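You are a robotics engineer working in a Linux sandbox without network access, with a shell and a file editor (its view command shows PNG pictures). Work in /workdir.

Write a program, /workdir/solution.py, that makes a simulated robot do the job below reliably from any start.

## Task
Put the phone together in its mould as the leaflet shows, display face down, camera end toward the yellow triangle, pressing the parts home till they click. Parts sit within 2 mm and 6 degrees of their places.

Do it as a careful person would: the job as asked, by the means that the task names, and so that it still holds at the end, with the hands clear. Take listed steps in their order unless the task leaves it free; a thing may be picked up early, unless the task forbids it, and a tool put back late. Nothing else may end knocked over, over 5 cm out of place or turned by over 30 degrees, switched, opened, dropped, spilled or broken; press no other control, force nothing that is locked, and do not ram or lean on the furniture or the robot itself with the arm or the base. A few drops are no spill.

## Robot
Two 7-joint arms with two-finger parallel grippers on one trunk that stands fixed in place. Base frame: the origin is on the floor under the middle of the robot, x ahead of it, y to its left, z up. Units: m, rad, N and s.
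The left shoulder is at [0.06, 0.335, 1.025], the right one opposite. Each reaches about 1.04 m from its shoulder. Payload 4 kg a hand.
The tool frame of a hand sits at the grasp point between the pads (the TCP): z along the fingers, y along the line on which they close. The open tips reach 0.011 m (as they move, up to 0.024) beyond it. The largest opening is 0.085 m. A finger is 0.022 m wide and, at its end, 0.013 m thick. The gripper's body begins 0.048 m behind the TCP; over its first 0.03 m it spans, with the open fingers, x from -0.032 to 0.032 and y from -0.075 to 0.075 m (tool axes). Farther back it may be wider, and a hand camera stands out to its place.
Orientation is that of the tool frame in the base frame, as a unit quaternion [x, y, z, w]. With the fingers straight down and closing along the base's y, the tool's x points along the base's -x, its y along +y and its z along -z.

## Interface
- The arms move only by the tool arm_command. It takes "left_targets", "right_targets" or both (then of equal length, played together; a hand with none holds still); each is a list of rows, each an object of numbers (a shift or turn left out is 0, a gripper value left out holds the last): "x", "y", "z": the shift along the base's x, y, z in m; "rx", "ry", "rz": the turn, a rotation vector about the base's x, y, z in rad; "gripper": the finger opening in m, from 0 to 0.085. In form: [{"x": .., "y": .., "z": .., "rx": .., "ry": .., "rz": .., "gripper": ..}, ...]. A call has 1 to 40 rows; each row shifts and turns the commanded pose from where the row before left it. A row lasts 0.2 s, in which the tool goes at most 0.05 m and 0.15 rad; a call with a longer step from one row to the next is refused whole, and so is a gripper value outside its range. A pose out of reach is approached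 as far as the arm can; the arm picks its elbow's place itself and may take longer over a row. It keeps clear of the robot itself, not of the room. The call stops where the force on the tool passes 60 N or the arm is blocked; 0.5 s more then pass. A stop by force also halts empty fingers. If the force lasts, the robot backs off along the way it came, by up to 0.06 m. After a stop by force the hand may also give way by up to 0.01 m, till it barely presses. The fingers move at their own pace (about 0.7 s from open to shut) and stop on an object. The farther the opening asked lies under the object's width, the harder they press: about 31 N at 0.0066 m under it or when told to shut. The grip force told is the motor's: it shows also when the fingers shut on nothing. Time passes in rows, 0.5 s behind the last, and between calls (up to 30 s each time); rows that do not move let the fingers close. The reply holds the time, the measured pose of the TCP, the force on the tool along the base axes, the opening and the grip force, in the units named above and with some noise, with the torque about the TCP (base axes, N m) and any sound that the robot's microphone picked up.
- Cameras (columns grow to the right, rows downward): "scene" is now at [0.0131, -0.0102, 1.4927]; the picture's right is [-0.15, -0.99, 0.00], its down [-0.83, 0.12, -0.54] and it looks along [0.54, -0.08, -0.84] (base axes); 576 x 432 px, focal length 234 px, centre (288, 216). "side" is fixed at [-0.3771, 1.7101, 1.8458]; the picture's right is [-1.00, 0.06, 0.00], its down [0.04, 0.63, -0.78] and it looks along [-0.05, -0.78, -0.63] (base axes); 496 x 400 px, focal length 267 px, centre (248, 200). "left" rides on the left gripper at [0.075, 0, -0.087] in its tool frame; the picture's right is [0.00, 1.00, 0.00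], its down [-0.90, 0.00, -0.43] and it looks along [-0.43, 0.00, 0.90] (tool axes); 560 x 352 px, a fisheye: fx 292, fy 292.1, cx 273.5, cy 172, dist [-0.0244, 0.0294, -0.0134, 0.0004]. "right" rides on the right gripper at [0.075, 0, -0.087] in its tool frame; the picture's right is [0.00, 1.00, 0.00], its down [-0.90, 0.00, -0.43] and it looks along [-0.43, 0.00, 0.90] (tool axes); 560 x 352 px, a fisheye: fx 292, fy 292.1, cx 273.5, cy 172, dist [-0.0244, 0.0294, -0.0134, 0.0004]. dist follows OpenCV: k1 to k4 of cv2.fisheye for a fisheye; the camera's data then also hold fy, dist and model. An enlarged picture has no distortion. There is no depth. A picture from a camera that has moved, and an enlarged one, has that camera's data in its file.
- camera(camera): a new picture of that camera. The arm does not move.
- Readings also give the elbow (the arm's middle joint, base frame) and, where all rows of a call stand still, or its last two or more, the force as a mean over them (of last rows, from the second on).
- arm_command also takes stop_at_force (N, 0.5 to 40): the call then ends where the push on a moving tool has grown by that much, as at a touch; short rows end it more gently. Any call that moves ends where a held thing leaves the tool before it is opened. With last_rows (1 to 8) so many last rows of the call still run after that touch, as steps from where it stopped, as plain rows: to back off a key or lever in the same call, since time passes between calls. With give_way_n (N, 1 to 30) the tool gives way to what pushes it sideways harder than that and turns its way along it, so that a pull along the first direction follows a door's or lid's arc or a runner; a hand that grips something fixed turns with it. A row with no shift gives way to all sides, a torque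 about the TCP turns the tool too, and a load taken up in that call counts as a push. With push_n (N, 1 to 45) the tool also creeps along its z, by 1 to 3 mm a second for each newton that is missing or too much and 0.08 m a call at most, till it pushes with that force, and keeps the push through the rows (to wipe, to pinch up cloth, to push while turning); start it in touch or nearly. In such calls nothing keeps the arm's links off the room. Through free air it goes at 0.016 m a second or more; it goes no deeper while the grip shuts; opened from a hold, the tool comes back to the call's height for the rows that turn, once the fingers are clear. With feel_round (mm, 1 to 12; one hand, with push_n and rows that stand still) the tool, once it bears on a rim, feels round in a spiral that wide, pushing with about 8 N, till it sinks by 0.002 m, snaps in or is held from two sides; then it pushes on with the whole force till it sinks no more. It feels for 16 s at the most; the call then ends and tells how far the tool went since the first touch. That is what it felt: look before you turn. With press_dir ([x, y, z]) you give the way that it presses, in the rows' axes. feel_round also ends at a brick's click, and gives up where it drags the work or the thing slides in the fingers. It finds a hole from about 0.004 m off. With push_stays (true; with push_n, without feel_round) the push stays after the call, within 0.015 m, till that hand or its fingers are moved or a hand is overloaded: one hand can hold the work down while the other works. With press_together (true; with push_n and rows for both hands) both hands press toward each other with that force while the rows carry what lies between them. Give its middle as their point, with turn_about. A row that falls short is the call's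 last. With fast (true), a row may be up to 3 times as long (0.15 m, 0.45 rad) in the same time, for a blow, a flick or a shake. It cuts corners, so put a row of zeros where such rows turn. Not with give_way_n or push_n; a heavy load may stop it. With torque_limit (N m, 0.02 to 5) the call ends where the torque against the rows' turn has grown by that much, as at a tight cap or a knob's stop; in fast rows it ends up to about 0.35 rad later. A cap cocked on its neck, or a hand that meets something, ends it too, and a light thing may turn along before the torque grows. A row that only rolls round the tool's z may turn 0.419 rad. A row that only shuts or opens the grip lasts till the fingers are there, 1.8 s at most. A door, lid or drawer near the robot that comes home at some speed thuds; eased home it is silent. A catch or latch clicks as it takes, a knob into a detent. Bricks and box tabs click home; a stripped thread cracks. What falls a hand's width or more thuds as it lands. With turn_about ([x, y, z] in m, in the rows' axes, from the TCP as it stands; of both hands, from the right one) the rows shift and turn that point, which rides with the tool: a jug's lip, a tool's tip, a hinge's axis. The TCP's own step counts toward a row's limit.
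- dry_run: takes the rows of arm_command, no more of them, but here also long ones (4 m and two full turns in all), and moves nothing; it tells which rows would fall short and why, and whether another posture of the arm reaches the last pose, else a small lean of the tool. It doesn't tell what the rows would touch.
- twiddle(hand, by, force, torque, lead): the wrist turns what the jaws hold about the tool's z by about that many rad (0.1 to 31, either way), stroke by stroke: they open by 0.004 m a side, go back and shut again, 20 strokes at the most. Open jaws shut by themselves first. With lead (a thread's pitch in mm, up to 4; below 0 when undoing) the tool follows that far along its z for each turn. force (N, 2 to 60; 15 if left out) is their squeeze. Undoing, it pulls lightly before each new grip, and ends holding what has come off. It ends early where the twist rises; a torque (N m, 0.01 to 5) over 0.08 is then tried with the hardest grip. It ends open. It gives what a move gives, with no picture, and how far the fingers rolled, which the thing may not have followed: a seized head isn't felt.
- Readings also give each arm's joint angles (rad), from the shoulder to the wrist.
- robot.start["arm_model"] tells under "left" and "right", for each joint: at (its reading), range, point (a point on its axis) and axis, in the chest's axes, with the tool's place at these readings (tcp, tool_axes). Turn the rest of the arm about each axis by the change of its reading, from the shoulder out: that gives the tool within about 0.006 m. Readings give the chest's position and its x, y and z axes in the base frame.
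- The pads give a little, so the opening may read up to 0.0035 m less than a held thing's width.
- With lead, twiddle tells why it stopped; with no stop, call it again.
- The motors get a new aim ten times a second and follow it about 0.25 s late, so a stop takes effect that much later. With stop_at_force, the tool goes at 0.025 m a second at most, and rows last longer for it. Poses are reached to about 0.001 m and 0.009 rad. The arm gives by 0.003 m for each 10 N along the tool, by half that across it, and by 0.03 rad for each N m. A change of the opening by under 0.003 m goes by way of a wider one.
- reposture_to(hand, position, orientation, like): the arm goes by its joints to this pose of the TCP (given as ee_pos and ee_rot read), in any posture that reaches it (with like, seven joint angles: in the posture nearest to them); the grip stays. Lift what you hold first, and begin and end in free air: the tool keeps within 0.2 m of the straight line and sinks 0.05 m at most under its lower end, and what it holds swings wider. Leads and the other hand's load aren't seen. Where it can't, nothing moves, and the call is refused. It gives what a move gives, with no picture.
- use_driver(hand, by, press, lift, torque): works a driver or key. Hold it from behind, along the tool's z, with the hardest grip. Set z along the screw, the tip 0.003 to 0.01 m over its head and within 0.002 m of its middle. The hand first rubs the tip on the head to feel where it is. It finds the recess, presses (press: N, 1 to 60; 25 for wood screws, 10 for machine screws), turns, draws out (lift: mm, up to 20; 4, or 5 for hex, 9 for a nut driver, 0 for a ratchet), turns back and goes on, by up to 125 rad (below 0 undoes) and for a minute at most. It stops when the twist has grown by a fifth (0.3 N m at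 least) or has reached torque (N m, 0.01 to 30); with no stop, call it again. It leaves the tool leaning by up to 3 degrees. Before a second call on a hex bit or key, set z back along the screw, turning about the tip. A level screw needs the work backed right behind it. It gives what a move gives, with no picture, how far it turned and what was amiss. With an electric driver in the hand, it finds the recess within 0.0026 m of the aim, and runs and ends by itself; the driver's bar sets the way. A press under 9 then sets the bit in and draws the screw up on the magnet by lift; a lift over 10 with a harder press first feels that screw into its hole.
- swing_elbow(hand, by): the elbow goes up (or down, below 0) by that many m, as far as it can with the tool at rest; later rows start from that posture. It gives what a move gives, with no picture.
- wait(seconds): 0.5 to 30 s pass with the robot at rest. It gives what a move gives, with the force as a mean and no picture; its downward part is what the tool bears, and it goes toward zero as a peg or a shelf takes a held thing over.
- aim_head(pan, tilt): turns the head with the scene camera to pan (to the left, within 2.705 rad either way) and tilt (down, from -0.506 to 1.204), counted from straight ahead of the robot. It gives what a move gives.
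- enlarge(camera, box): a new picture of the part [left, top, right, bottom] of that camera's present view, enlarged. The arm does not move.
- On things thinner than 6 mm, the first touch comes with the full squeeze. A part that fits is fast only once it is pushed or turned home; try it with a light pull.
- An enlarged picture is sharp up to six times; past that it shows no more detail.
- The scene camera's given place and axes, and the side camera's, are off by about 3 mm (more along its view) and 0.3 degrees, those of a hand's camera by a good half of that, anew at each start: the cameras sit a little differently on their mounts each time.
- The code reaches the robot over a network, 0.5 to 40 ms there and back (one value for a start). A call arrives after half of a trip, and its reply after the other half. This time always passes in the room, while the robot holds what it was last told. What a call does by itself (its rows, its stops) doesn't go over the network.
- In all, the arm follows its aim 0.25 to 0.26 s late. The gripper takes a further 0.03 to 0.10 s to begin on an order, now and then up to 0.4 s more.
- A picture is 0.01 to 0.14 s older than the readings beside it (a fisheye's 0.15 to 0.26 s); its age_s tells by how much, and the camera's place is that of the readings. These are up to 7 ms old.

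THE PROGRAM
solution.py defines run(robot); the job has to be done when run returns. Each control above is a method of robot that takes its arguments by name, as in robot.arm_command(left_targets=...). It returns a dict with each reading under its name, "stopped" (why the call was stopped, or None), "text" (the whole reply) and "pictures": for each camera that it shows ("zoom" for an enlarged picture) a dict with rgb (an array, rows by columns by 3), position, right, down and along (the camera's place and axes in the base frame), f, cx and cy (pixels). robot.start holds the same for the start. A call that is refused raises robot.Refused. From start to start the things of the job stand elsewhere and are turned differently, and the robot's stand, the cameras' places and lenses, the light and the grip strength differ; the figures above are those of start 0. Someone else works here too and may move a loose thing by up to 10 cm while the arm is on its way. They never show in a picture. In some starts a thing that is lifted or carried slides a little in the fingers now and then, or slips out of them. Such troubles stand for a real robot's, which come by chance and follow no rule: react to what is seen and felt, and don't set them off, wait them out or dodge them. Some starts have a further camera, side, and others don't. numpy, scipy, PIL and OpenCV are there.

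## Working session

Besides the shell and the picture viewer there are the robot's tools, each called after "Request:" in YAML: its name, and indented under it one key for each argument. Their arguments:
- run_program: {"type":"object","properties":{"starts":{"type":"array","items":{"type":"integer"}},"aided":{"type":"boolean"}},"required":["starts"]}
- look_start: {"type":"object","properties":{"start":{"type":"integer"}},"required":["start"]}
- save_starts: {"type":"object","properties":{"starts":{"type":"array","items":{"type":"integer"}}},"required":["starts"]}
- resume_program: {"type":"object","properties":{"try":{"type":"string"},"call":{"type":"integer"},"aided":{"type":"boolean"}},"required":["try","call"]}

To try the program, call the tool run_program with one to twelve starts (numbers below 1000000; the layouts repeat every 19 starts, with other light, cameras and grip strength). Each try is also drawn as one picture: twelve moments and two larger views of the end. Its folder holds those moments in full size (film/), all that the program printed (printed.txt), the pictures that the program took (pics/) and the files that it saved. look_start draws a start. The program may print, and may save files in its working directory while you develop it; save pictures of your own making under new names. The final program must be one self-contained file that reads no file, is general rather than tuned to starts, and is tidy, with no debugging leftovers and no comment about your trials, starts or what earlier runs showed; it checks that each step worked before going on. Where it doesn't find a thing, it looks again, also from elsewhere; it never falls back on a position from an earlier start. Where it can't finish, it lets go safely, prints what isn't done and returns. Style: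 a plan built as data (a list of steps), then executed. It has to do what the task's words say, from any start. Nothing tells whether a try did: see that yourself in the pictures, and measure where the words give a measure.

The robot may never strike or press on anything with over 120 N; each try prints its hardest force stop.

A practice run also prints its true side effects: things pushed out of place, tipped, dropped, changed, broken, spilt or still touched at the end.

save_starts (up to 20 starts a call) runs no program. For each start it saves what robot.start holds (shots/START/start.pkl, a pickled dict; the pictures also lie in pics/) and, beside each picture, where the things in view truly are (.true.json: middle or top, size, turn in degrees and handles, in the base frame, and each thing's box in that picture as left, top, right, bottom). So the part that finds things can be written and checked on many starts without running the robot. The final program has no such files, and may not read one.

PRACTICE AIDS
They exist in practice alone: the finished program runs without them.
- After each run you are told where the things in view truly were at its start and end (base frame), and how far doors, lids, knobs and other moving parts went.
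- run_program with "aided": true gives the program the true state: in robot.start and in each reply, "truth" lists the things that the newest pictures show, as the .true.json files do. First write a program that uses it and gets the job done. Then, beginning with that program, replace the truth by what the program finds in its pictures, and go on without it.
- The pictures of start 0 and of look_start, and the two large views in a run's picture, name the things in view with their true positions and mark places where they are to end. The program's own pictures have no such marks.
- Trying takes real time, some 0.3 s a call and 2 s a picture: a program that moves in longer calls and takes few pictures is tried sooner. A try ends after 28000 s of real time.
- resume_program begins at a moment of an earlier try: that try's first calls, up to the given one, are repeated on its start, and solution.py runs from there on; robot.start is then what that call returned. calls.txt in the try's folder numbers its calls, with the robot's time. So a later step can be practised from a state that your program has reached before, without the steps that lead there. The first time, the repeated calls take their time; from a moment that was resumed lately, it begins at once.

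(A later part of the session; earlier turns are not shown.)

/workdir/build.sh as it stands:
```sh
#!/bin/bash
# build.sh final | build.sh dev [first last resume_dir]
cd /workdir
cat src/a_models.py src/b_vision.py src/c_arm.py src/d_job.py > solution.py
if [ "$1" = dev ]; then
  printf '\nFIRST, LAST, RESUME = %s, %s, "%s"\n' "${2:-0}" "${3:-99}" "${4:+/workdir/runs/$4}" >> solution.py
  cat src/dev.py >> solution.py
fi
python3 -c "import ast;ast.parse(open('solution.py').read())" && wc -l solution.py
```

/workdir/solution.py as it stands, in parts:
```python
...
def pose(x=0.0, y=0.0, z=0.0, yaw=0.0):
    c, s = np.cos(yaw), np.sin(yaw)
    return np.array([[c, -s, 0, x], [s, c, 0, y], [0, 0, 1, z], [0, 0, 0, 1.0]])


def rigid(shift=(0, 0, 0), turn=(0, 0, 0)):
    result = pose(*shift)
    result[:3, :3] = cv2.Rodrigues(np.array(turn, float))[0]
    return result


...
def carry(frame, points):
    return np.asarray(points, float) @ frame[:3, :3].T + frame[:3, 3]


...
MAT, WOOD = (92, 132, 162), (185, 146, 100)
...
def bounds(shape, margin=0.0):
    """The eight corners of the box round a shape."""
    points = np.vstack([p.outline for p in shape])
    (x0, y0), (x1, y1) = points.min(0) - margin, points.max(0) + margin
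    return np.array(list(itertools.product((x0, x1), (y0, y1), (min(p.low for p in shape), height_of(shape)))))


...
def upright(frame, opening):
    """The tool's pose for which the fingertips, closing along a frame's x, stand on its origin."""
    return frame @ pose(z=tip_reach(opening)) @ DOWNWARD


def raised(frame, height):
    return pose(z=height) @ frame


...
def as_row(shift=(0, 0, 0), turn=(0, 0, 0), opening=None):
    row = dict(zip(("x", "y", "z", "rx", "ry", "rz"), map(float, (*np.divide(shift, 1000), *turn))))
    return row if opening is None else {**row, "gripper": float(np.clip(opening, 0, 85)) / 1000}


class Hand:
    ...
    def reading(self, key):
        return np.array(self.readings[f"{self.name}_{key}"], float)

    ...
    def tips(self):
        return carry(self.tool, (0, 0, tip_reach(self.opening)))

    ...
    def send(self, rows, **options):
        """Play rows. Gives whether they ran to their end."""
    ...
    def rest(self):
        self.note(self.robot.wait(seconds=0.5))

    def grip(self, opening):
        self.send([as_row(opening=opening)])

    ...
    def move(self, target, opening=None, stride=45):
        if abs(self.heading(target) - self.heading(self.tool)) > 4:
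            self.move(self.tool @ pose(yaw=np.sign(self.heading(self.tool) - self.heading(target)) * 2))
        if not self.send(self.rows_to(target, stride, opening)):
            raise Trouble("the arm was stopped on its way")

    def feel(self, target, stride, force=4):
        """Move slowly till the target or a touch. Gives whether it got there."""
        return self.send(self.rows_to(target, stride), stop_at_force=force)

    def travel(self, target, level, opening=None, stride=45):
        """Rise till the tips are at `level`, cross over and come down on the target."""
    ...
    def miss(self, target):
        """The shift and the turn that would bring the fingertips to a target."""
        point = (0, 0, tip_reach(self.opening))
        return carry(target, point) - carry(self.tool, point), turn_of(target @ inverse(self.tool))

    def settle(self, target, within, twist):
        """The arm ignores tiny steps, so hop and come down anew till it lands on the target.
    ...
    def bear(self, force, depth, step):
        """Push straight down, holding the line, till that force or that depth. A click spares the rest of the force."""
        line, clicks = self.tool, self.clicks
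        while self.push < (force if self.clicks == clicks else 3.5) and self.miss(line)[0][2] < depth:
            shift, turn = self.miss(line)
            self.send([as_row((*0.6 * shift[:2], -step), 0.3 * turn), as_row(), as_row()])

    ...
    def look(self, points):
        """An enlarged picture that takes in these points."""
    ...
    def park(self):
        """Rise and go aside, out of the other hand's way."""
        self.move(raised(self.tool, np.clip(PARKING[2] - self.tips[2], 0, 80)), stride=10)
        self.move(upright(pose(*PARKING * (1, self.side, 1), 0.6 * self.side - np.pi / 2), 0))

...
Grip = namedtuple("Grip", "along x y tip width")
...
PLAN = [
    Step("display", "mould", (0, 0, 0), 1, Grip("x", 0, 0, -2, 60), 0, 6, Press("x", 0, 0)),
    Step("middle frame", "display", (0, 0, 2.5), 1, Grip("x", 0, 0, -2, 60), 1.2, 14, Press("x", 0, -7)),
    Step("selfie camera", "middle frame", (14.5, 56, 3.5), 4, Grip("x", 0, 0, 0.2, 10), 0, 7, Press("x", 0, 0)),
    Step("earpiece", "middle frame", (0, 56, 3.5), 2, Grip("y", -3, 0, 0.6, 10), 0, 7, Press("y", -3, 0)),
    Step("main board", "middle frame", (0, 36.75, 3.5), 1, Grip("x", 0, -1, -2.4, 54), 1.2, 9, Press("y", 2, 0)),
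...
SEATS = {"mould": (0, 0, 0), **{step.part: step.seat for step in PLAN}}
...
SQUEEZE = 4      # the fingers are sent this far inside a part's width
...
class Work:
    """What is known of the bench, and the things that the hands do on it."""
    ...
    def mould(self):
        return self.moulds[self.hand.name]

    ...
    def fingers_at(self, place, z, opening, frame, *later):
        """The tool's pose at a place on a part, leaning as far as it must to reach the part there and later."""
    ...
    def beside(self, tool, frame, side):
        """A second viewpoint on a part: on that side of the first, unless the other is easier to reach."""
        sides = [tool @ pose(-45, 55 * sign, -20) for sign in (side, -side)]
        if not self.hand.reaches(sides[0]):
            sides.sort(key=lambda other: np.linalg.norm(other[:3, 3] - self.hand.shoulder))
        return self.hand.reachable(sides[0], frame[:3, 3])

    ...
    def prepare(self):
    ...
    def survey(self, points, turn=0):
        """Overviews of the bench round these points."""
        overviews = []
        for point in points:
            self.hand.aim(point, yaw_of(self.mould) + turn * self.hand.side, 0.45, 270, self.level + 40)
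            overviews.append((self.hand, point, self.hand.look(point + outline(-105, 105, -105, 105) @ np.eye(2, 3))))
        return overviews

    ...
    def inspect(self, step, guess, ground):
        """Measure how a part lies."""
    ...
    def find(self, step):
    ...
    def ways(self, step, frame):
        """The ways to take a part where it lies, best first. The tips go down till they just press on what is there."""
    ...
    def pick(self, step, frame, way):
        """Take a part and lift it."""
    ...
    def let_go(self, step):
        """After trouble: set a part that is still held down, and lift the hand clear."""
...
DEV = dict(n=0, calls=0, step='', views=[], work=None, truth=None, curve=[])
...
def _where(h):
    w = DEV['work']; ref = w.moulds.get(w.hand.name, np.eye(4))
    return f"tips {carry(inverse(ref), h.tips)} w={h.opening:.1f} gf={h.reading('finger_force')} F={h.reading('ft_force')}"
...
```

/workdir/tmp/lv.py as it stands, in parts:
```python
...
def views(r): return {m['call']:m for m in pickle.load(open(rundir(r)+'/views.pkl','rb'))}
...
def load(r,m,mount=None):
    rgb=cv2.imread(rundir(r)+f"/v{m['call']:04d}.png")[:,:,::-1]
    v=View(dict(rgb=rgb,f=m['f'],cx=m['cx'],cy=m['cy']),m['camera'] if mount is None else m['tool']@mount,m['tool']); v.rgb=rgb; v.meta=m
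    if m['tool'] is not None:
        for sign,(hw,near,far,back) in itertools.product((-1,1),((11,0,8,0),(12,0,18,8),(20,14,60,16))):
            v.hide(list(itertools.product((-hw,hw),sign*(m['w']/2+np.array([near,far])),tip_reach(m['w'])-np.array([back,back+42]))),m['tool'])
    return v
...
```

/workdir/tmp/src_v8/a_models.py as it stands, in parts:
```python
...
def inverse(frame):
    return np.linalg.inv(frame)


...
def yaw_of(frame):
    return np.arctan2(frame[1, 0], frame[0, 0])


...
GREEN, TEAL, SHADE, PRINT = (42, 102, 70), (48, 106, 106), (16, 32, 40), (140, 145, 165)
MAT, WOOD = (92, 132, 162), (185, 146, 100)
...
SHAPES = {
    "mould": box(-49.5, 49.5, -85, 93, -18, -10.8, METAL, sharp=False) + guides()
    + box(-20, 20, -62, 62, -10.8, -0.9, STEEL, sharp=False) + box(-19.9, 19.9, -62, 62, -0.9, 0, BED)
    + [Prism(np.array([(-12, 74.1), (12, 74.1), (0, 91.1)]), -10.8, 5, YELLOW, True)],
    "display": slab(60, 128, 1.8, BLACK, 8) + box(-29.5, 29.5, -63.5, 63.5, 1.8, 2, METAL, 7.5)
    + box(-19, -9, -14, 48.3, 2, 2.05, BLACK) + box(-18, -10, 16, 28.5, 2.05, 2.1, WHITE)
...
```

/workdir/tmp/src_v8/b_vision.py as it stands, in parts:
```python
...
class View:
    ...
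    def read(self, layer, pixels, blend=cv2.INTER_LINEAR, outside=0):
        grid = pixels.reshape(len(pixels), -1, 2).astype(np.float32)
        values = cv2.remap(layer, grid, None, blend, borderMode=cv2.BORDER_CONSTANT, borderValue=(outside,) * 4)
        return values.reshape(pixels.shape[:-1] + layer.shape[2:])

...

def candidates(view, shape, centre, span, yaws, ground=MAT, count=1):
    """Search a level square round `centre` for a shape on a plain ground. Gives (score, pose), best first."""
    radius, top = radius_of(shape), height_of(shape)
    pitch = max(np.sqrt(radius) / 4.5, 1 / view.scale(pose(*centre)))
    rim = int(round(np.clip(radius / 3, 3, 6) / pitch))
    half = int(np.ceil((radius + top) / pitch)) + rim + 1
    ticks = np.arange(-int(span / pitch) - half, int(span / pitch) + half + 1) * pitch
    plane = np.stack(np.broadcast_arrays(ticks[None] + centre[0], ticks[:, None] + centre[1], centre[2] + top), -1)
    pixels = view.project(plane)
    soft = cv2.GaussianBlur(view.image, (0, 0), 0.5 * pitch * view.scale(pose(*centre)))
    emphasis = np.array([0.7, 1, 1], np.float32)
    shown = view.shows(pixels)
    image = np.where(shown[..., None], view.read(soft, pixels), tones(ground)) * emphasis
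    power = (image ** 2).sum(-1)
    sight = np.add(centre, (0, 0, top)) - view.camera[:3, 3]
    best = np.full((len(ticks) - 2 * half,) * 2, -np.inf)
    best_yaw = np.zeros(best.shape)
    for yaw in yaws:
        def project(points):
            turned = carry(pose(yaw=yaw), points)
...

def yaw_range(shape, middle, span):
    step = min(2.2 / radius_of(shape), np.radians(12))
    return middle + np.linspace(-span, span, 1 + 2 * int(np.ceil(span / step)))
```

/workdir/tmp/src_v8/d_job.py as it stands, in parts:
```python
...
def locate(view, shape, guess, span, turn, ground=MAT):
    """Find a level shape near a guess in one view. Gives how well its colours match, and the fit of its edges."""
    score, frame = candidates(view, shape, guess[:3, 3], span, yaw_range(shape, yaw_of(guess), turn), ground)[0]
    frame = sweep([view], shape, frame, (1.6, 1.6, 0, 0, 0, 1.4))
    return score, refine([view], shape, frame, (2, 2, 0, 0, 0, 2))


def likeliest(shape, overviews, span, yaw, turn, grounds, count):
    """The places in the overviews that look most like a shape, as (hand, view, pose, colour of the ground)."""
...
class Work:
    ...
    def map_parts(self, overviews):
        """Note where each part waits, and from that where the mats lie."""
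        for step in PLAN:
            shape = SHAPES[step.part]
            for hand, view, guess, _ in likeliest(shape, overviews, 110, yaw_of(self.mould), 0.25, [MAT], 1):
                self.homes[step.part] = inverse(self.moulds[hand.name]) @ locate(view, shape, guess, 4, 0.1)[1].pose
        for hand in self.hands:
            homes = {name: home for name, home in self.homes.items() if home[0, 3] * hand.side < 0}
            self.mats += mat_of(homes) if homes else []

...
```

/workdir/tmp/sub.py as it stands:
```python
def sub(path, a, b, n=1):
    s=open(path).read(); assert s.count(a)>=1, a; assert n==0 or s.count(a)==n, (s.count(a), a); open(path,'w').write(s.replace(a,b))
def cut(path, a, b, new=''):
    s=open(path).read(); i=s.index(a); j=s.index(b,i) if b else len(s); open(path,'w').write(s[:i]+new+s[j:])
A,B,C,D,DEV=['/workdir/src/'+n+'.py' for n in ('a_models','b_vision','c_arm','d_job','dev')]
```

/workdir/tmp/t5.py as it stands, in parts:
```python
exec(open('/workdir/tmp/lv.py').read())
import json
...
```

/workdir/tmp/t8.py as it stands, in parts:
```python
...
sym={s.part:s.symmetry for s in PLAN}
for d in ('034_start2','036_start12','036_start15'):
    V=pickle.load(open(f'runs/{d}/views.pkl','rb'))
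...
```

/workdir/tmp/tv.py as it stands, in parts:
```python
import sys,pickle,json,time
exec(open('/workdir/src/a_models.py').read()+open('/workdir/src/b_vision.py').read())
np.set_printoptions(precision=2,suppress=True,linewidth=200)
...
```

View /workdir/tmp/m.png

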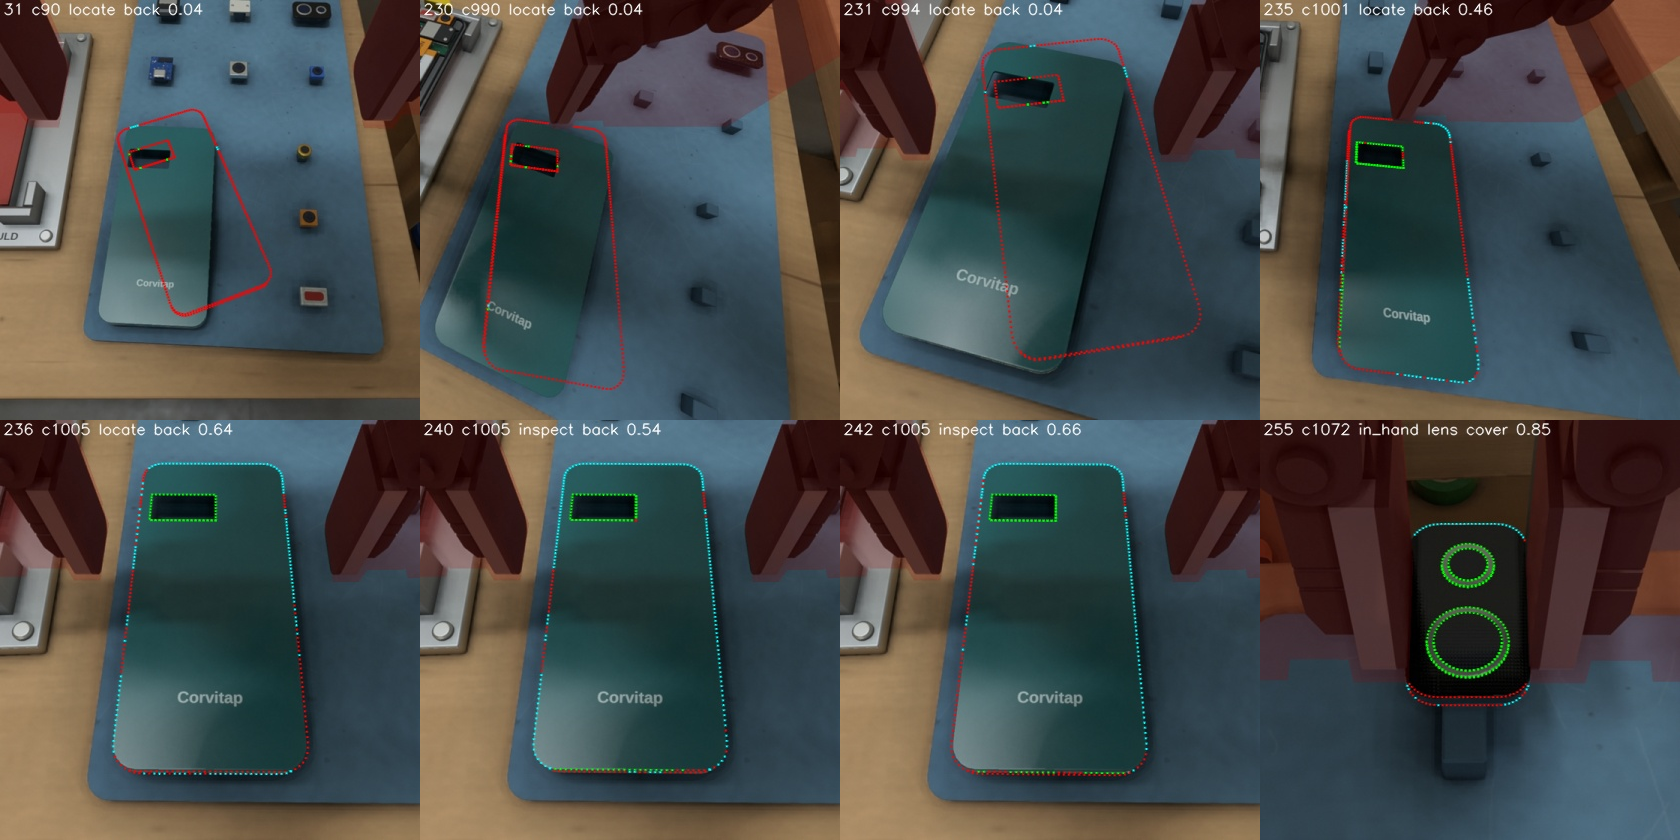

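```bash
cd /workdir; sed -i "s#^def rundir(r): .*#def rundir(r): return glob.glob(f'/workdir/runs/{str(r).zfill(3)}*')[0]#" tmp/lv.py; cat > tmp/t20.py <<'EOF'
exec(open('/workdir/tmp/lv.py').read())
import inspect as _i
src=open('/workdir/src/b_vision.py').read(); src=src[src.index('def candidates'):src.index('def yaw_range')]
RUNS=['046_start22','046_start24','046_start25','046_start26','034_start2','036_start12','043_start23']
cases=[]
for r in RUNS:
    V=views(r); truth={}
    for m in V.values():
        for who,name,f0,f,s in m['fits']:
            if who=='inspect' and name not in truth and s>0.5: truth[name]=f
    for c,m in V.items():
        if m['step']=='' and 'mould' not in [x[1] for x in m['fits']] and m['fits']:
            for who,name,f0,f,s in m['fits']:
                if name in truth: cases.append((r,c,name,truth[name],'over'))
        elif m['step']=='back' and any(x[0]=='locate' and x[1]=='back' for x in m['fits']) and r!='043_start23':
            cases.append((r,c,'back',truth['back'],'near'))
pickle.dump(cases,open('/workdir/tmp/cases.pkl','wb')); print(len(cases))
VV={r:views(r) for r in RUNS}
for emph in ('[0.7, 1, 1]','[0.5, 0.5, 1.5]','[0.4, 0.3, 2]','[0.3, 0.3, 2.5]'):
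    exec(src.replace('[0.7, 1, 1]',emph)); out=[]
    for r,c,name,T,kind in cases:
        if name!='back': continue
        v=load(r,VV[r][c]); sh=SHAPES[name]
        s,f=candidates(v,sh,T[:3,3],30,yaw_range(sh,yaw_of(T),0.4))[0]; d=inverse(T)@f
        out.append(f'{s:.2f}/{np.hypot(*d[:2,3]):.0f}/{np.degrees(yaw_of(d)):.0f}')
    print(emph,' '.join(out))
EOF
time python3 tmp/t20.py
```

```text
96
[0.7, 1, 1] 0.66/2/2 0.60/2/2 0.59/2/2 0.45/18/23 0.61/2/-0 0.43/18/23 0.62/2/-0 0.55/6/7 0.57/2/2 0.64/2/-0 0.59/4/4 0.40/19/23 0.62/2/0 0.48/2/2 0.65/2/0 0.61/4/4 0.64/2/-0 0.57/4/4 0.64/2/-0 0.57/4/4 0.62/2/2
[0.5, 0.5, 1.5] 0.75/0/0 0.73/0/0 0.70/0/0 0.51/3/4 0.72/2/-0 0.55/0/-0 0.74/3/-0 0.66/0/-0 0.68/0/-0 0.76/2/-0 0.68/0/-0 0.44/0/0 0.74/0/0 0.60/0/0 0.77/0/0 0.70/0/0 0.75/0/-0 0.67/0/-0 0.77/0/-0 0.66/0/-0 0.72/0/0
[0.4, 0.3, 2] 0.80/0/0 0.80/2/0 0.76/0/0 0.58/2/-0 0.79/0/-0 0.63/0/-0 0.81/2/-0 0.72/0/-0 0.72/0/-0 0.82/0/-0 0.74/0/-0 0.51/0/0 0.80/0/0 0.68/0/0 0.83/0/0 0.76/0/0 0.82/0/-0 0.73/0/-0 0.83/0/-0 0.73/0/-0 0.77/0/0
[0.3, 0.3, 2.5] 0.82/0/0 0.84/2/0 0.78/0/0 0.61/2/-0 0.82/0/-0 0.67/0/-0 0.84/2/-0 0.75/0/-0 0.74/0/-0 0.85/2/-0 0.77/0/-0 0.54/0/0 0.83/0/0 0.72/2/0 0.86/0/0 0.79/0/0 0.85/0/-0 0.76/0/-0 0.86/0/-0 0.76/0/-0 0.79/0/0
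real	0m13.259s
user	0m13.153s
sys	0m0.088s
```

```bash
cd /workdir; cat > tmp/t21.py <<'EOF'
exec(open('/workdir/tmp/lv.py').read())
src=open('/workdir/src/b_vision.py').read(); src=src[src.index('def candidates'):src.index('def yaw_range')]
cases=pickle.load(open('/workdir/tmp/cases.pkl','rb')); VV={r:views(r) for r in {c[0] for c in cases}}
for emph in ('[0.7, 1, 1]','[0.6, 0.7, 1.4]'):
    exec(src.replace('[0.7, 1, 1]',emph)); out={}
    for r,c,name,T,kind in cases:
        if kind!='over': continue
        v=load(r,VV[r][c]); sh=SHAPES[name]
        mid=v.camera[:3,3]+v.camera[:3,2]*(T[2,3]-v.camera[2,3])/v.camera[2,2]
        fs=candidates(v,sh,np.append(T[:2,3],T[2,3]),110,yaw_range(sh,yaw_of(T),0.25),MAT,3)
        t=[s for s,f in fs if np.hypot(*(inverse(T)@f)[:2,3])<6]; o=[s for s,f in fs if np.hypot(*(inverse(T)@f)[:2,3])>=6]
        out.setdefault(name,[]).append(f'{max(t+[0]):.2f}/{max(o):.2f}')
    print(emph)
    for n,o in out.items(): print('  ',n.ljust(16),' '.join(o))
EOF
time python3 tmp/t21.py
```

```text
[0.7, 1, 1]
   display          0.83/0.30 0.87/0.32 0.84/0.30 0.87/0.31 0.86/0.31
   middle frame     0.91/0.48 0.91/0.43 0.92/0.43 0.91/0.48 0.92/0.48
   main board       0.73/0.42 0.72/0.41 0.70/0.34 0.68/0.38 0.69/0.38
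   board cover      0.78/0.46 0.74/0.45 0.76/0.48 0.75/0.43 0.78/0.42
   battery          0.83/0.33 0.80/0.38 0.84/0.33 0.80/0.39 0.80/0.40
   link cable       0.81/0.45 0.83/0.42 0.82/0.42 0.82/0.44 0.83/0.45
   selfie camera    0.78/0.45 0.81/0.43 0.80/0.42 0.81/0.42 0.80/0.42
   earpiece         0.88/0.57 0.91/0.56 0.89/0.55 0.89/0.55 0.88/0.55
   back             0.65/0.24 0.00/0.42 0.57/0.23 0.00/0.37 0.62/0.23
   wide camera      0.61/0.42 0.68/0.40 0.65/0.42 0.67/0.38 0.61/0.44
   main camera      0.65/0.39 0.69/0.51 0.69/0.40 0.70/0.49 0.64/0.52
   vibration motor  0.82/0.68 0.77/0.72 0.83/0.68 0.78/0.71 0.82/0.68
   charging board   0.64/0.44 0.64/0.40 0.63/0.45 0.63/0.41 0.60/0.45
   loudspeaker      0.77/0.55 0.81/0.54 0.79/0.56 0.80/0.55 0.77/0.55
   port cover       0.69/0.55 0.73/0.53 0.69/0.51 0.72/0.49 0.68/0.53
   lens cover       0.78/0.40 0.82/0.40 0.79/0.40 0.73/0.39 0.80/0.42
[0.6, 0.7, 1.4]
   display          0.80/0.27 0.85/0.30 0.82/0.28 0.84/0.29 0.84/0.29
   middle frame     0.88/0.45 0.89/0.40 0.90/0.40 0.88/0.45 0.89/0.45
   main board       0.76/0.31 0.75/0.31 0.69/0.25 0.65/0.26 0.65/0.27
   board cover      0.76/0.48 0.72/0.47 0.74/0.50 0.73/0.44 0.76/0.43
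   battery          0.81/0.28 0.78/0.35 0.83/0.29 0.78/0.37 0.78/0.37
   link cable       0.80/0.43 0.83/0.40 0.82/0.40 0.82/0.42 0.83/0.43
   selfie camera    0.73/0.43 0.77/0.41 0.76/0.41 0.77/0.40 0.76/0.43
   earpiece         0.88/0.46 0.90/0.45 0.89/0.44 0.89/0.44 0.88/0.44
   back             0.72/0.26 0.47/0.26 0.64/0.27 0.40/0.26 0.69/0.26
   wide camera      0.60/0.46 0.67/0.44 0.64/0.46 0.66/0.43 0.60/0.48
   main camera      0.63/0.43 0.68/0.52 0.67/0.44 0.69/0.50 0.62/0.51
   vibration motor  0.79/0.66 0.74/0.69 0.80/0.67 0.75/0.68 0.78/0.66
   charging board   0.63/0.48 0.61/0.46 0.61/0.48 0.61/0.47 0.58/0.48
   loudspeaker      0.76/0.54 0.80/0.52 0.78/0.54 0.79/0.53 0.76/0.54
   port cover       0.64/0.51 0.68/0.48 0.64/0.47 0.67/0.45 0.63/0.49
   lens cover       0.77/0.43 0.80/0.41 0.78/0.42 0.71/0.40 0.79/0.44
real	0m21.099s
user	0m20.900s
sys	0m0.487s
```

```bash
cd /workdir; cat > tmp/p3.py <<'EOF'
from sub import *
sub(B, '''    emphasis = np.array([0.7, 1, 1], np.float32)
''', '''    emphasis = np.float32((0.4, 0.3, 2) if shape[0].colour == TEAL else (0.7, 1, 1))    # the teal back is glossy
''')
sub(D, '''            for hand, view, guess, _ in likeliest(shape, overviews, 110, yaw_of(self.mould), 0.25, [MAT], 1):
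                self.homes[step.part] = inverse(self.moulds[hand.name]) @ locate(view, shape, guess, 4, 0.1)[1].pose
''', '''            found = [(*locate(view, shape, guess, 4, 0.1), hand)
                     for hand, view, guess, _ in likeliest(shape, overviews, 110, yaw_of(self.mould), 0.25, [MAT], 2)]
            for _, fit, hand in sorted(found, key=lambda entry: entry[0] + entry[1].support):
                self.homes[step.part] = inverse(self.moulds[hand.name]) @ fit.pose
''')
EOF
cd tmp; python3 p3.py; cd ..; ls -t tmp/e*.py | head; cat tmp/e12.py tmp/e14.py; cat tmp/drops.py; python3 - <<'EOF'
import pickle,numpy as np
exec(open('/workdir/tmp/lv.py').read())
s=pickle.load(open('runs/046_start22/state0.pkl','rb'))
for n,h in s['homes'].items(): print(n,h[:3,3],np.degrees(yaw_of(h)).round())
for m in s['mats']: print(m[0])
EOF
```

```text
tmp/e15.py
tmp/e14.py
tmp/e13.py
tmp/e12.py
tmp/e11.py
tmp/e10.py
tmp/e9.py
tmp/e8.py
tmp/e7.py
tmp/e6.py

def _run(robot):
    w = Work(robot); w.prepare(); S = {s.part: s for s in PLAN}; w.play.update({n: np.eye(4) for n in SEATS})
    truth = lambda name: [(e['centre'], e['foot_top_z'], e['yaw'], e['tilt']) for e in DEV['truth'] or [] if name in e['name']]
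    if abs(w.mould[0, 3] - 505) > 20:
        rng = np.random.default_rng(1)
        for step in [S[n] for n in ('selfie camera', 'earpiece', 'wide camera', 'main camera', 'vibration motor', 'charging board', 'loudspeaker', 'port cover', 'lens cover', 'board cover', 'link cable', 'main board')]:
            w.last_seen = None
            try:
                w.pick(step, w.find(step)); h = w.hand; w.held0 = w.held
                goal = w.seat_of(step) @ inverse(w.held); goal[2, 3] = h.tool[2, 3] - 8
                rows = h.rows_to(goal, 25); k = int(rng.integers(0, len(rows)))
                rows = [r if i < k else {**r, 'gripper': (step.grip.width + 4) / 1000} for i, r in enumerate(rows)][:k + 3]
                w.held = None; h.send(rows); p = (h.tool @ w.held0)[:3, 3]
                w.survey([np.append(p[:2], w.mould[2, 3] - 5)]); print('R', step.part, k, DEV['calls'], carry(inverse(w.mould), p), truth(step.part))
            except Trouble as e: print('T', step.part, e); w.held = None; w.let_go()
        return w.hand.park()
    name = 'main board'; step = S[name]; w.pick(step, w.find(step)); h = w.hand; dest = w.mould @ pose(-150, 42, -13)
    def down(g):
        t = raised(dest, 3) @ inverse(w.held); h.travel(raised(t, 3), w.level, stride=25); h.feel(raised(t, -3), 1.5, 2); h.grip(g.width + 3); w.held = None
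        h.move(raised(h.tool, 10), stride=3)
    dest = w.mould @ pose(0, -125, -18); down(step.grip)
    shield, pcb = Grip('y', 27, 3.45, 0.8, 15.7), Grip('x', 0, -1, 0, 54)
    for g, lean, push, squeeze in ((shield, 0, 1.5, 2.5), (shield, 0, 1.5, 4), (shield, 0, 4, 3), (shield, 0, 0, 3), (pcb, 0, 2, 1), (pcb, 0, 2, 1.6), (pcb._replace(y=-6), 0.6, 2, 2.5),
                                   (pcb._replace(y=-6), 0.6, 5, 4), (Grip('y', 10, 0, 0, 24.6), 0, 2, 2.5), (Grip('y', 10, 0, 0, 24.6), 0, 2, 4), (Grip('y', -20, 0, 0, 24.6), 0, 2, 1.5)):
        w.last_seen = dest; dest = w.inspect(step, dest, WOOD); d = inverse(w.mould) @ dest
        t = upright(dest @ pose(g.x, g.y, g.tip + 11 * np.sin(lean), h.side * np.pi / 2 * (g.along == 'y')) @ rigid(turn=(lean, 0, 0)), g.width + 4)
        h.move(raised(t, 20), g.width + 4); h.feel(raised(t, 2), 4); h._settle(raised(t, 1 if push else 0.4), 0.4, 0.012)
        if push: h.bear(push, 4, 1.1)
        z0 = h.tips[2] - dest[2, 3]; h.send([as_row(opening=g.width - squeeze)]); h.rest()
        s = f"R {g.along}{g.width} lean {lean} push {push} sq {squeeze}: z0 {z0:.2f} -> {h.tips[2]-dest[2,3]:.2f} w {h.opening:.1f} gf {h.reading('finger_force')} F {h.push:.1f}"
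        w.held = inverse(h.tool) @ dest
        try:
            h.move(raised(h.tool, 5), stride=2); h.move(raised(h.tool, 15), stride=5); h.look(carry(dest, bounds(SHAPES[name]) + (0, 0, 18)))
            print(s, f"| up w {h.opening:.1f} gf {h.reading('finger_force')}", [t[1:] for t in truth(name)])
            if truth(name) and truth(name)[0][1][0] > 0.745: down(g)
        except Trouble as e:
            print(s, '|', e); h.move(raised(h.tool, 15), stride=5)
        w.held = None
    w.hand.park()
TAIL = 24

def _run(robot):
    w = Work(robot); w.prepare(); S = {s.part: s for s in PLAN}; w.play.update({n: np.eye(4) for n in SEATS})
    truth = lambda name: [(e['centre'], e['foot_top_z'], e['yaw'], e['tilt']) for e in DEV['truth'] or [] if name in e['name']]
    name = 'main board'; step = S[name]; frame = w.find(step); w.pick(step, frame, w.ways(step, frame)[0]); h = w.hand; dest = w.mould @ pose(0, -132, -18)
    t = raised(dest, 3) @ inverse(w.held); h.travel(raised(t, 3), w.level, stride=25); h.feel(raised(t, -3), 1.5, 2); h.grip(57); w.held = None
    h.move(raised(h.tool, 10), stride=3)
    # direction s along the board's x; the fingers' closing axis; lean about the board's y (tips lead if > 0)
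    for s, along, lean, gap, label in ((1, 'y', 0, 0, 'side'), (-1, 'x', 0, 0, 'outer'), (1, 'y', 0.5, 0, 'side shovel'), (-1, 'x', 0.5, 0, 'outer shovel'), (1, 'y', -0.5, 0, 'side rake'), (-1, 'x', -0.5, 0, 'outer rake'), (0, 'x', 0, 0, '')):
        w.last_seen = None; dest = w.inspect(step, dest, WOOD); d = inverse(w.mould) @ dest
        print('R at', d[:3, 3], round(np.degrees(yaw_of(d)), 1), 'next', label, truth(name))
        if not s: break
        half = 11 if along == 'y' else 8
        t = upright(dest @ pose(-s * (27 + half + 4), 0, half * abs(np.sin(lean))) @ rigid(turn=(0, -s * lean, 0)) @ pose(yaw=np.pi / 2 * (along == 'y')), gap)
        h.travel(raised(t, 8), w.level, gap); h.grip(0); h.feel(raised(t, -3), 1.5, 1.5); shift = pose(*dest[:3, 0] * s * 14); z0 = h.tips[2]
        h.send(h.rows_to(shift @ h.tool, 2), push_n=1.5); print('R  ', f'{z0 - w.mould[2, 3]:.1f}', _where(h))
        h.move(raised(h.tool, 15), stride=3); dest = pose(*dest[:3, 0] * s * 5) @ dest
    w.hand.park()
TAIL = 34

DROP_P = 0.65
_transport = Work.transport
DROPPED = set()
def _t(self, step, target):
    rng = np.random.default_rng([PLAN.index(next(s for s in PLAN if s.part == step.part)), int(abs(self.mould[0, 3] * 1000))])
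    if step.part in DROPPED or rng.random() > DROP_P: return _transport(self, step, target)
    DROPPED.add(step.part); h = self.hand; goals = []
    h.move = lambda t, *a, **k: goals.append(t); h.travel = lambda t, level, **k: goals.append(raised(t, level - carry(t, (0, 0, tip_reach(h.opening)))[2]))
    try: _transport(self, step, target)
    finally: del h.move, h.travel
    pts = np.array([h.tool[:3, 3]] + [g[:3, 3] for g in goals]); L = np.linalg.norm(np.diff(pts, axis=0), axis=1); left = rng.uniform(0.05, 0.92) * L.sum()
    for g, l in zip(goals, L):
        if left > l: h.move(g, stride=25); left -= l; continue
        rows = h.rows_to(g, 25); k = int(left / l * len(rows))
        h.send([r if i < k else {**r, 'gripper': (step.grip.width + 4) / 1000} for i, r in enumerate(rows)][:k + 1])
        print('DROP', step.part, carry(inverse(self.mould), (h.tool @ self.held)[:3, 3]))
        raise Trouble('forced drop')
Work.transport = _t
_find = Work.find
def _f(self, step):
    try: return _find(self, step)
    finally: print('  SEEN', [(t['name'], carry(inverse(self.mould), np.multiply(t['centre'], 1000)).round(), t['yaw'], t['tilt'], t['foot_top_z']) for t in DEV['truth'] or [] if step.part in t['name']])
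Work.find = _f
_inst2 = Work.install
def _go_on(self, step):
    try: _inst2(self, step)
    except Trouble as e:
        print('FAILED', e); self.built.append(step.part); self.play[step.part] = np.eye(4)
        if PLAN.index(step) < 2: raise
Work.install = _go_on
TAIL = 40
display [-201.62  -80.35   -5.  ] -1.0
middle frame [-111.33  -81.37   -5.  ] -1.0
selfie camera [197.17 -26.95  -5.  ] -2.0
earpiece [197.37 -74.95  -5.  ] 0.0
main board [-200.08   29.61   -5.  ] -0.0
wide camera [210.07  89.57  -5.  ] -0.0
main camera [151.93  88.53  -5.  ] 1.0
board cover [-110.12   29.     -5.  ] -0.0
vibration motor [197.62  21.32  -5.  ] 8.0
charging board [93.93 88.18 -5.  ] -0.0
loudspeaker [ 93.67 152.68  -5.  ] 0.0
port cover [151.41 153.28  -5.  ] -0.0
battery [-199.27  104.46   -5.  ] -0.0
link cable [-109.42  102.59   -5.  ] -1.0
back [107.   -31.81  -5.  ] 0.0
lens cover [210.19 154.54  -5.  ] 0.0
[[ -67.78  146.1 ]
 [-239.76  148.11]
 [-243.27 -151.87]
 [ -71.28 -153.88]]
[[ 236.47  197.05]
 [  64.47  195.92]
 [  66.45 -104.07]
 [ 238.44 -102.94]]
```

```bash
cd /workdir; cat > tmp/e16.py <<'EOF'

def _run(robot):
    w = Work(robot); w.prepare(); S = {s.part: s for s in PLAN}; w.play.update({n: np.eye(4) for n in SEATS})
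    truth = lambda name: [(carry(inverse(w.mould), np.multiply(e['centre'], 1000)).round(), e['foot_top_z'], e['yaw'], e['tilt']) for e in DEV['truth'] or [] if name in e['name']]
    if abs(w.mould[0, 3] - 505) > 20 or abs(w.mould[1, 3] + 15) > 20:
        spots = {'lens cover': (175, 45), 'port cover': (168, -70), 'selfie camera': (168, -20), 'loudspeaker': (110, 55), 'main camera': (180, 120), 'charging board': (122, 120),
                 'vibration motor': (215, 55), 'board cover': (-150, 50), 'link cable': (-155, 100)}
        for name, spot in spots.items():
            step = S[name]; w.last_seen = None; DEV['step'] = name
            try:
                frame = w.find(step); h = w.hand; width = 2 * bounds(SHAPES[name])[-1, 0]
                t = upright(frame @ pose(z=2) @ rigid(turn=(0.78, 0, 0)) @ pose(z=-4), width)
                h.move(raised(t, 25), width + 6); h.feel(raised(t, 1), 4); h.settle(t, 0.5, 0.02); h.grip(width - SQUEEZE)
                w.held = inverse(h.tool) @ frame; h.move(raised(h.tool, 4), stride=2); h.move(raised(h.tool, 45), stride=8)
                t = upright(w.mould @ pose(*spot, 12, np.pi) @ rigid(turn=(-1.25, 0, 0)), width)
                mid = upright(w.mould @ pose(*spot, 50, np.pi * 0.99 * h.side), width)
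                h.move(mid); h.move(raised(t, 25)); ok = h.feel(t, 4, 3)
                print('R', name, ok, h.miss(t)[0], h.reading('joint angles'), h.reading('elbow'), 'part', (inverse(w.mould) @ h.tool @ w.held)[:3, 3], _where(h))
                h.grip(width + 6); w.held = None; h.move(raised(h.tool, 35), stride=8); h.move(mid)
                p = carry(w.mould, (*spot, -13)); w.survey([p]); print('R   ', DEV['calls'], truth(name))
                tr = truth(name)
                if tr:
                    g = w.mould @ pose(*tr[0][0][:2], -13); above = w.fingers_at(Grip('x', 0, 0, 0, width), 37, width + 12, g)
                    for vp in (w.beside(above, g, 1), above):
                        h.travel(vp, w.level, width + 12); h.look(carry(g, bounds(SHAPES[name], 18)))
            except Trouble as e: print('T', name, e); w.held = None; w.let_go(step)
        return w.hand.park()
    name = 'main board'; step = S[name]; frame = w.find(step); w.pick(step, frame, w.ways(step, frame)[0]); h = w.hand; dest = w.mould @ pose(0, -128, -18)
    def down(width):
        t = raised(dest, 3) @ inverse(w.held); h.travel(raised(t, 3), w.level, stride=25); h.feel(raised(t, -3), 1.5, 2); h.grip(width + 4); w.held = None
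        h.move(raised(h.tool, 10), stride=3)
    down(54)
    for yc, lean, push, squeeze in ((4, 0.78, 2, 4), (4, 0.78, 4, 3), (4, 0.95, 2, 4), (4, 0.95, 4, 5), (4, 1.1, 2, 4), (-7, 1.1, 2, 4), (4, 0.6, 2, 4)):
        w.last_seen = None; dest = w.inspect(step, dest, WOOD)
        t = upright(dest @ pose(0, yc, 0) @ rigid(turn=(lean, 0, 0)) @ pose(y=11), 58)
        h.move(raised(t, 25), 58); h.feel(raised(t, 2), 4); h._settle(raised(t, 1), 0.4, 0.012)
        h.bear(push, 4, 1.1)
        z0 = h.tips[2] - dest[2, 3] - 11 * np.sin(lean); h.send([as_row(opening=54 - squeeze)]); h.rest()
        s = f"R yc {yc} lean {lean} push {push} sq {squeeze}: z0 {z0:.2f} -> {h.tips[2]-dest[2,3]- 11 * np.sin(lean):.2f} w {h.opening:.1f} gf {h.reading('finger_force')} F {h.push:.1f}"
        w.held = inverse(h.tool) @ dest
        try:
            h.move(raised(h.tool, 5), stride=2); h.move(raised(h.tool, 25), stride=5); h.look(carry(dest, bounds(SHAPES[name]) + (0, 0, 28)))
            print(s, f"| up w {h.opening:.1f} gf {h.reading('finger_force')}", DEV['calls'], [t[1:] for t in truth(name)])
            if truth(name) and truth(name)[0][1][0] > 0.75: down(54)
        except Trouble as e:
            print(s, '|', e); h.move(raised(h.tool, 15), stride=5)
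        w.held = None
    w.hand.park()
TAIL = 24
EOF
./build.sh dev; cat tmp/e16.py >> solution.py
```

```text
1485 solution.py
```

Request:
run_program:
  starts: [0,2]
  aided: true

```text
start 0: the program ran to its end; ended at 380 s after 293 calls; force stops 0; side effects: none; picture: runs/047_start0/film.png
truly, at the start (base frame, m): cleaned display middle [0.438, 0.174, 0.754], turned -89.0 degrees; earpiece middle [0.421, -0.223, 0.755], turned -89.0 degrees; selfie camera middle [0.469, -0.222, 0.755], turned -89.0 degrees; vibration motor middle [0.517, -0.221, 0.755], turned -89.0 degrees; middle frame middle [0.439, 0.084, 0.755], turned -89.0 degrees; main board middle [0.548, 0.175, 0.754], turned -89.0 degrees; board cover middle [0.549, 0.085, 0.754], turned -89.0 degrees; small battery middle [0.622, 0.176, 0.755], turned -89.0 degrees; link cable middle [0.623, 0.086, 0.755], turned -89.0 degrees; phone back middle [0.463, -0.132, 0.756], turned -89.0 degrees; charging board middle [0.583, -0.116, 0.755], turned -89.0 degrees; main camera middle [0.584, -0.174, 0.755], turned -89.0 degrees; wide camera middle [0.585, -0.232, 0.755], turned -89.0 degrees; loudspeaker middle [0.647, -0.115, 0.755], turned -89.0 degrees; port cover middle [0.648, -0.173, 0.755], turned -89.0 degrees; lens cover middle [0.649, -0.231, 0.754], turned -89.0 degrees
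truly, at the end (base frame, m): cleaned display middle [0.438, 0.174, 0.754], turned -89.0 degrees; earpiece middle [0.421, -0.223, 0.755], turned -89.0 degrees; selfie camera middle [0.469, -0.222, 0.755], turned -89.0 degrees; vibration motor middle [0.517, -0.221, 0.755], turned -89.0 degrees; middle frame middle [0.439, 0.084, 0.755], turned -89.0 degrees; main board middle [0.377, -0.016, 0.741], turned -90.0 degrees; board cover middle [0.549, 0.085, 0.754], turned -89.0 degrees; small battery middle [0.622, 0.176, 0.755], turned -89.0 degrees; link cable middle [0.623, 0.086, 0.755], turned -89.0 degrees; phone back middle [0.463, -0.132, 0.756], turned -89.0 degrees; charging board middle [0.583, -0.116, 0.755], turned -89.0 degrees; main camera middle [0.584, -0.174, 0.755], turned -89.0 degrees; wide camera middle [0.585, -0.232, 0.755], turned -89.0 degrees; loudspeaker middle [0.647, -0.115, 0.755], turned -89.0 degrees; port cover middle [0.648, -0.173, 0.755], turned -89.0 degrees; lens cover middle [0.649, -0.231, 0.754], turned -89.0 degrees
R yc 4 lean 0.78 push 2 sq 4: z0 -0.15 -> -0.06 w 52.1 gf 9.3 F 5.7 | up w 52.1 gf 8.1 135 [([0.768, 0.77], -90.0, 0)]
R yc 4 lean 0.78 push 4 sq 3: z0 0.00 -> -0.12 w 53.4 gf 6.2 F 9.0 | up w 53.4 gf 5.1 162 [([0.765, 0.768], -90.0, 0)]
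R yc 4 lean 0.95 push 2 sq 4: z0 -0.08 -> -0.06 w 52.2 gf 8.4 F 3.5 | up w 52.8 gf 8.5 190 [([0.768, 0.771], -90.0, 0)]
R yc 4 lean 0.95 push 4 sq 5: z0 -0.11 -> -0.07 w 52.3 gf 11.7 F 6.5 | up w 52.5 gf 12.3 218 [([0.768, 0.77], -90.0, 0)]
R yc 4 lean 1.1 push 2 sq 4: z0 -0.31 -> -0.18 w 54.0 gf 11.5 F 5.3 | up w 53.1 gf 10.1 242 [([0.768, 0.77], -90.0, 0)]
R yc -7 lean 1.1 push 2 sq 4: z0 0.04 -> 0.73 w 50.2 gf 0.0 F 6.7 | it slipped out of the fingers
R yc 4 lean 0.6 push 2 sq 4: z0 -0.33 -> -0.21 w 52.6 gf 8.5 F 4.8 | up w 52.6 gf 7.8 285 [([0.769, 0.771], -90.0, 0)]

start 2: the program ran to its end; ended at 591 s after 368 calls; force stops 0; side effects: none; picture: runs/047_start2/film.png
truly, at the start (base frame, m): cleaned display middle [0.508, 0.195, 0.754], turned -87.0 degrees; earpiece middle [0.473, -0.221, 0.755], turned -93.0 degrees; selfie camera middle [0.521, -0.223, 0.755], turned -93.0 degrees; middle frame middle [0.512, 0.105, 0.755], turned -87.0 degrees; main board middle [0.618, 0.2, 0.754], turned -87.0 degrees; board cover middle [0.622, 0.11, 0.754], turned -87.0 degrees; small battery middle [0.692, 0.203, 0.755], turned -87.0 degrees; link cable middle [0.696, 0.113, 0.755], turned -87.0 degrees; phone back middle [0.521, -0.133, 0.756], turned -93.0 degrees; charging board middle [0.641, -0.125, 0.755], turned -93.0 degrees; main camera middle [0.639, -0.183, 0.755], turned -93.0 degrees; port cover middle [0.702, -0.186, 0.755], turned -93.0 degrees; lens cover middle [0.7, -0.244, 0.754], turned -93.0 degrees; spacer sleeve middle [0.465, 0.29, 0.762], turned -90.0 degrees; large parts board middle [0.588, 0.153, 0.748], turned -87.0 degrees; spacer sleeve middle [0.541, 0.29, 0.762], turned -90.0 degrees
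truly, at the end (base frame, m): cleaned display middle [0.508, 0.195, 0.754], turned -87.0 degrees; earpiece middle [0.473, -0.221, 0.755], turned -93.0 degrees; selfie camera middle [0.526, -0.184, 0.747], turned 97.0 degrees; vibration motor middle [0.602, -0.229, 0.747], turned 103.0 degrees; middle frame middle [0.512, 0.105, 0.755], turned -87.0 degrees; main board middle [0.618, 0.2, 0.754], turned -87.0 degrees; board cover middle [0.59, 0.138, 0.746], turned 85.0 degrees; small battery middle [0.692, 0.203, 0.755], turned -87.0 degrees; link cable middle [0.63, 0.14, 0.748], turned 89.0 degrees; phone back middle [0.521, -0.132, 0.756], turned -92.0 degrees; charging board middle [0.662, -0.137, 0.746], turned 89.0 degrees; main camera middle [0.665, -0.194, 0.747], turned 89.0 degrees; wide camera middle [0.636, -0.241, 0.755], turned -93.0 degrees; loudspeaker middle [0.599, -0.116, 0.747], turned 72.0 degrees; port cover middle [0.486, -0.185, 0.751], turned 91.0 degrees; lens cover middle [0.587, -0.19, 0.746], turned 90.0 degrees
truly, parts that move: press lid turns from 0 (shut) to 105 (open) degrees: -0 at the start, -0 to -0 on the way, -0 at the end; glass cleaner trigger turns from 0 (shut) to 20 (open) degrees: -0 at the start, -0 to -0 on the way, -0 at the end
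R lens cover True [0.03 0.92 0.14] [ 1.06  1.39  0.62  2.36 -0.48 -1.29 -0.85] [0.27 0.03 1.1 ] part [176.29  43.78  13.88] tips [175.92  44.99  11.85
R    114 [(array([175.,  31., -12.]), [0.745, 0.748], 90.0, 180)]
R port cover True [ -3.4   -0.06 -25.25] [ 0.21  0.84 -0.6   2.53 -0.81 -1.18  0.29] [ 0.36 -0.27  1.31] part [167.98 -66.83  39.86] tips [167.96 -66.
R    149 [(array([170., -70.,  -7.]), [0.745, 0.758], 91.0, 90)]
R selfie camera True [-0.04  0.06  1.25] [ 0.76  1.33  0.03  2.47 -0.7  -1.73 -0.47] [ 0.36 -0.05  1.12] part [167.58 -21.54  12.83] tips [168.06 -19.
R    183 [(array([169., -30., -11.]), [0.745, 0.75], 97.0, 180)]
R loudspeaker False [-0.43  0.67 -5.4 ] [ 1.58  1.77  1.21  2.24 -0.06 -0.74 -1.72] [0.07 0.08 0.93] part [110.66  53.86  19.67] tips [110.67  55.41  
R    210 [(array([101.,  43., -11.]), [0.745, 0.75], 72.0, 180)]
R main camera True [-0.59 -0.96 -1.24] [ 1.05  1.43  0.83  2.18 -0.31 -1.08 -0.96] [0.27 0.03 1.08] part [179.1 118.9  15.4] tips [179.05 120.59  13.2
R    238 [(array([179., 109., -11.]), [0.745, 0.75], 89.0, 180)]
R charging board False [-0.42  0.17 -4.36] [ 1.41  1.77  1.26  2.1  -0.03 -0.75 -1.68] [0.14 0.08 0.94] part [122.2  118.87  18.9 ] tips [122.17 120.4
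R    267 [(array([122., 106., -12.]), [0.743, 0.75], 89.0, 171)]
R vibration motor True [-0.15 -0.81  0.12] [ 0.04  1.35 -0.43  2.35  2.89  1.86 -2.84] [ 0.47 -0.32  1.12] part [213.55  53.55  13.67] tips [214.19  5
R    298 [(array([214.,  46., -11.]), [0.745, 0.749], 103.0, 180)]
R board cover True [-0.12 -0.74  0.11] [ 0.91  1.21  0.26  2.24 -0.66 -1.3  -0.39] [0.31 0.02 1.17] part [-150.83   48.65   14.33] tips [-150.74   50.
R    330 [(array([-154.,   34.,  -12.]), [0.745, 0.748], 85.0, 180)]
R link cable False [-0.74 -0.74 -8.9 ] [ 0.94  1.22  0.46  2.15 -0.54 -1.15 -0.49] [0.3  0.01 1.17] part [-156.49   99.87   22.54] tips [-155.74  100.
R    360 [(array([-156.,   74.,  -10.]), [0.745, 0.751], 89.0, 178)]
```

```bash
cd /workdir; grep "^R\|stopped" runs/047_start2/log.txt | grep -v "^R    " | sed 's/\[.*part/ part/' | cut -c1-200 | tail -22; rm -f tmp/m.png; python3 - <<'EOF'
import cv2,numpy as np,pickle
V=pickle.load(open('/workdir/runs/047_start2/views.pkl','rb'))
ims=[]
for n in dict.fromkeys(m['step'] for m in V):
    if not n: continue
    for m in [m for m in V if m['step']==n][-2:]:
        im=cv2.resize(cv2.imread(f"/workdir/runs/047_start2/v{m['call']:04d}.png")[::-1,::-1],(300,300),interpolation=cv2.INTER_AREA); cv2.putText(im,f"{n} {m['call']}",(3,14),0,0.5,(255,255,255)); ims.append(im)
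cv2.imwrite('/workdir/tmp/m.png',np.vstack([np.hstack(ims[i:i+6]) for i in range(0,18,6)]))
EOF
```

```text
  [14] arm_command ['stopped in row 23 (left hand): the force on the tool changed by as much as was asked; the commanded pose now l']
  [57] arm_command ['stopped in row 23 (right hand): the force on the tool changed by as much as was asked; the commanded pose now ']
R lens cover True  part [176.29  43.78  13.88] tips [175.92  44.99  11.85] w=30.7 gf=17.2 F=[ 0.   0.4 -1.9]
R port cover True  part [167.98 -66.83  39.86] tips [167.96 -66.61  37.25] w=16.8 gf=18.5 F=[-1.   0.4  0. ]
  [163] arm_command ['stopped in row 7 (right hand): the force on the tool changed by as much as was asked; the commanded pose now l']
R selfie camera True  part [167.58 -21.54  12.83] tips [168.06 -19.96  10.74] w=10.2 gf=23.0 F=[ 0.9  0.4 -0.6]
  [203] arm_command ['stopped in row 7 (right hand): the force on the tool changed by as much as was asked; the commanded pose now l']
R loudspeaker False  part [110.66  53.86  19.67] tips [110.67  55.41  17.41] w=18.6 gf=17.5 F=[ 0.4 -0.4  2.1]
  [224] arm_command ['stopped in row 6 (right hand): the force on the tool changed by as much as was asked; the commanded pose now l']
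R main camera True  part [179.1 118.9  15.4] tips [179.05 120.59  13.24] w=12.6 gf=19.8 F=[-0.7  0.4  0. ]
  [260] arm_command ['stopped in row 7 (right hand): the force on the tool changed by as much as was asked; the commanded pose now l']
R charging board False  part [122.2  118.87  18.9 ] tips [122.17 120.42  16.36] w=16.8 gf=17.5 F=[ 0.3 -0.6 -0.1]
R vibration motor True  part [213.55  53.55  13.67] tips [214.19  55.15  11.88] w=9.4 gf=26.6 F=[-0.6  0.5 -0.6]
R board cover True  part [-150.83   48.65   14.33] tips [-150.74   50.09   11.89] w=23.4 gf=14.5 F=[-0.9 -0.1  3.6]
  [353] arm_command ['stopped in row 7 (left hand): the force on the tool changed by as much as was asked; the commanded pose now li']
R link cable False  part [-156.49   99.87   22.54] tips [-155.74  100.74   20.9 ] w=10.9 gf=19.6 F=[0.  0.6 1.3]
```

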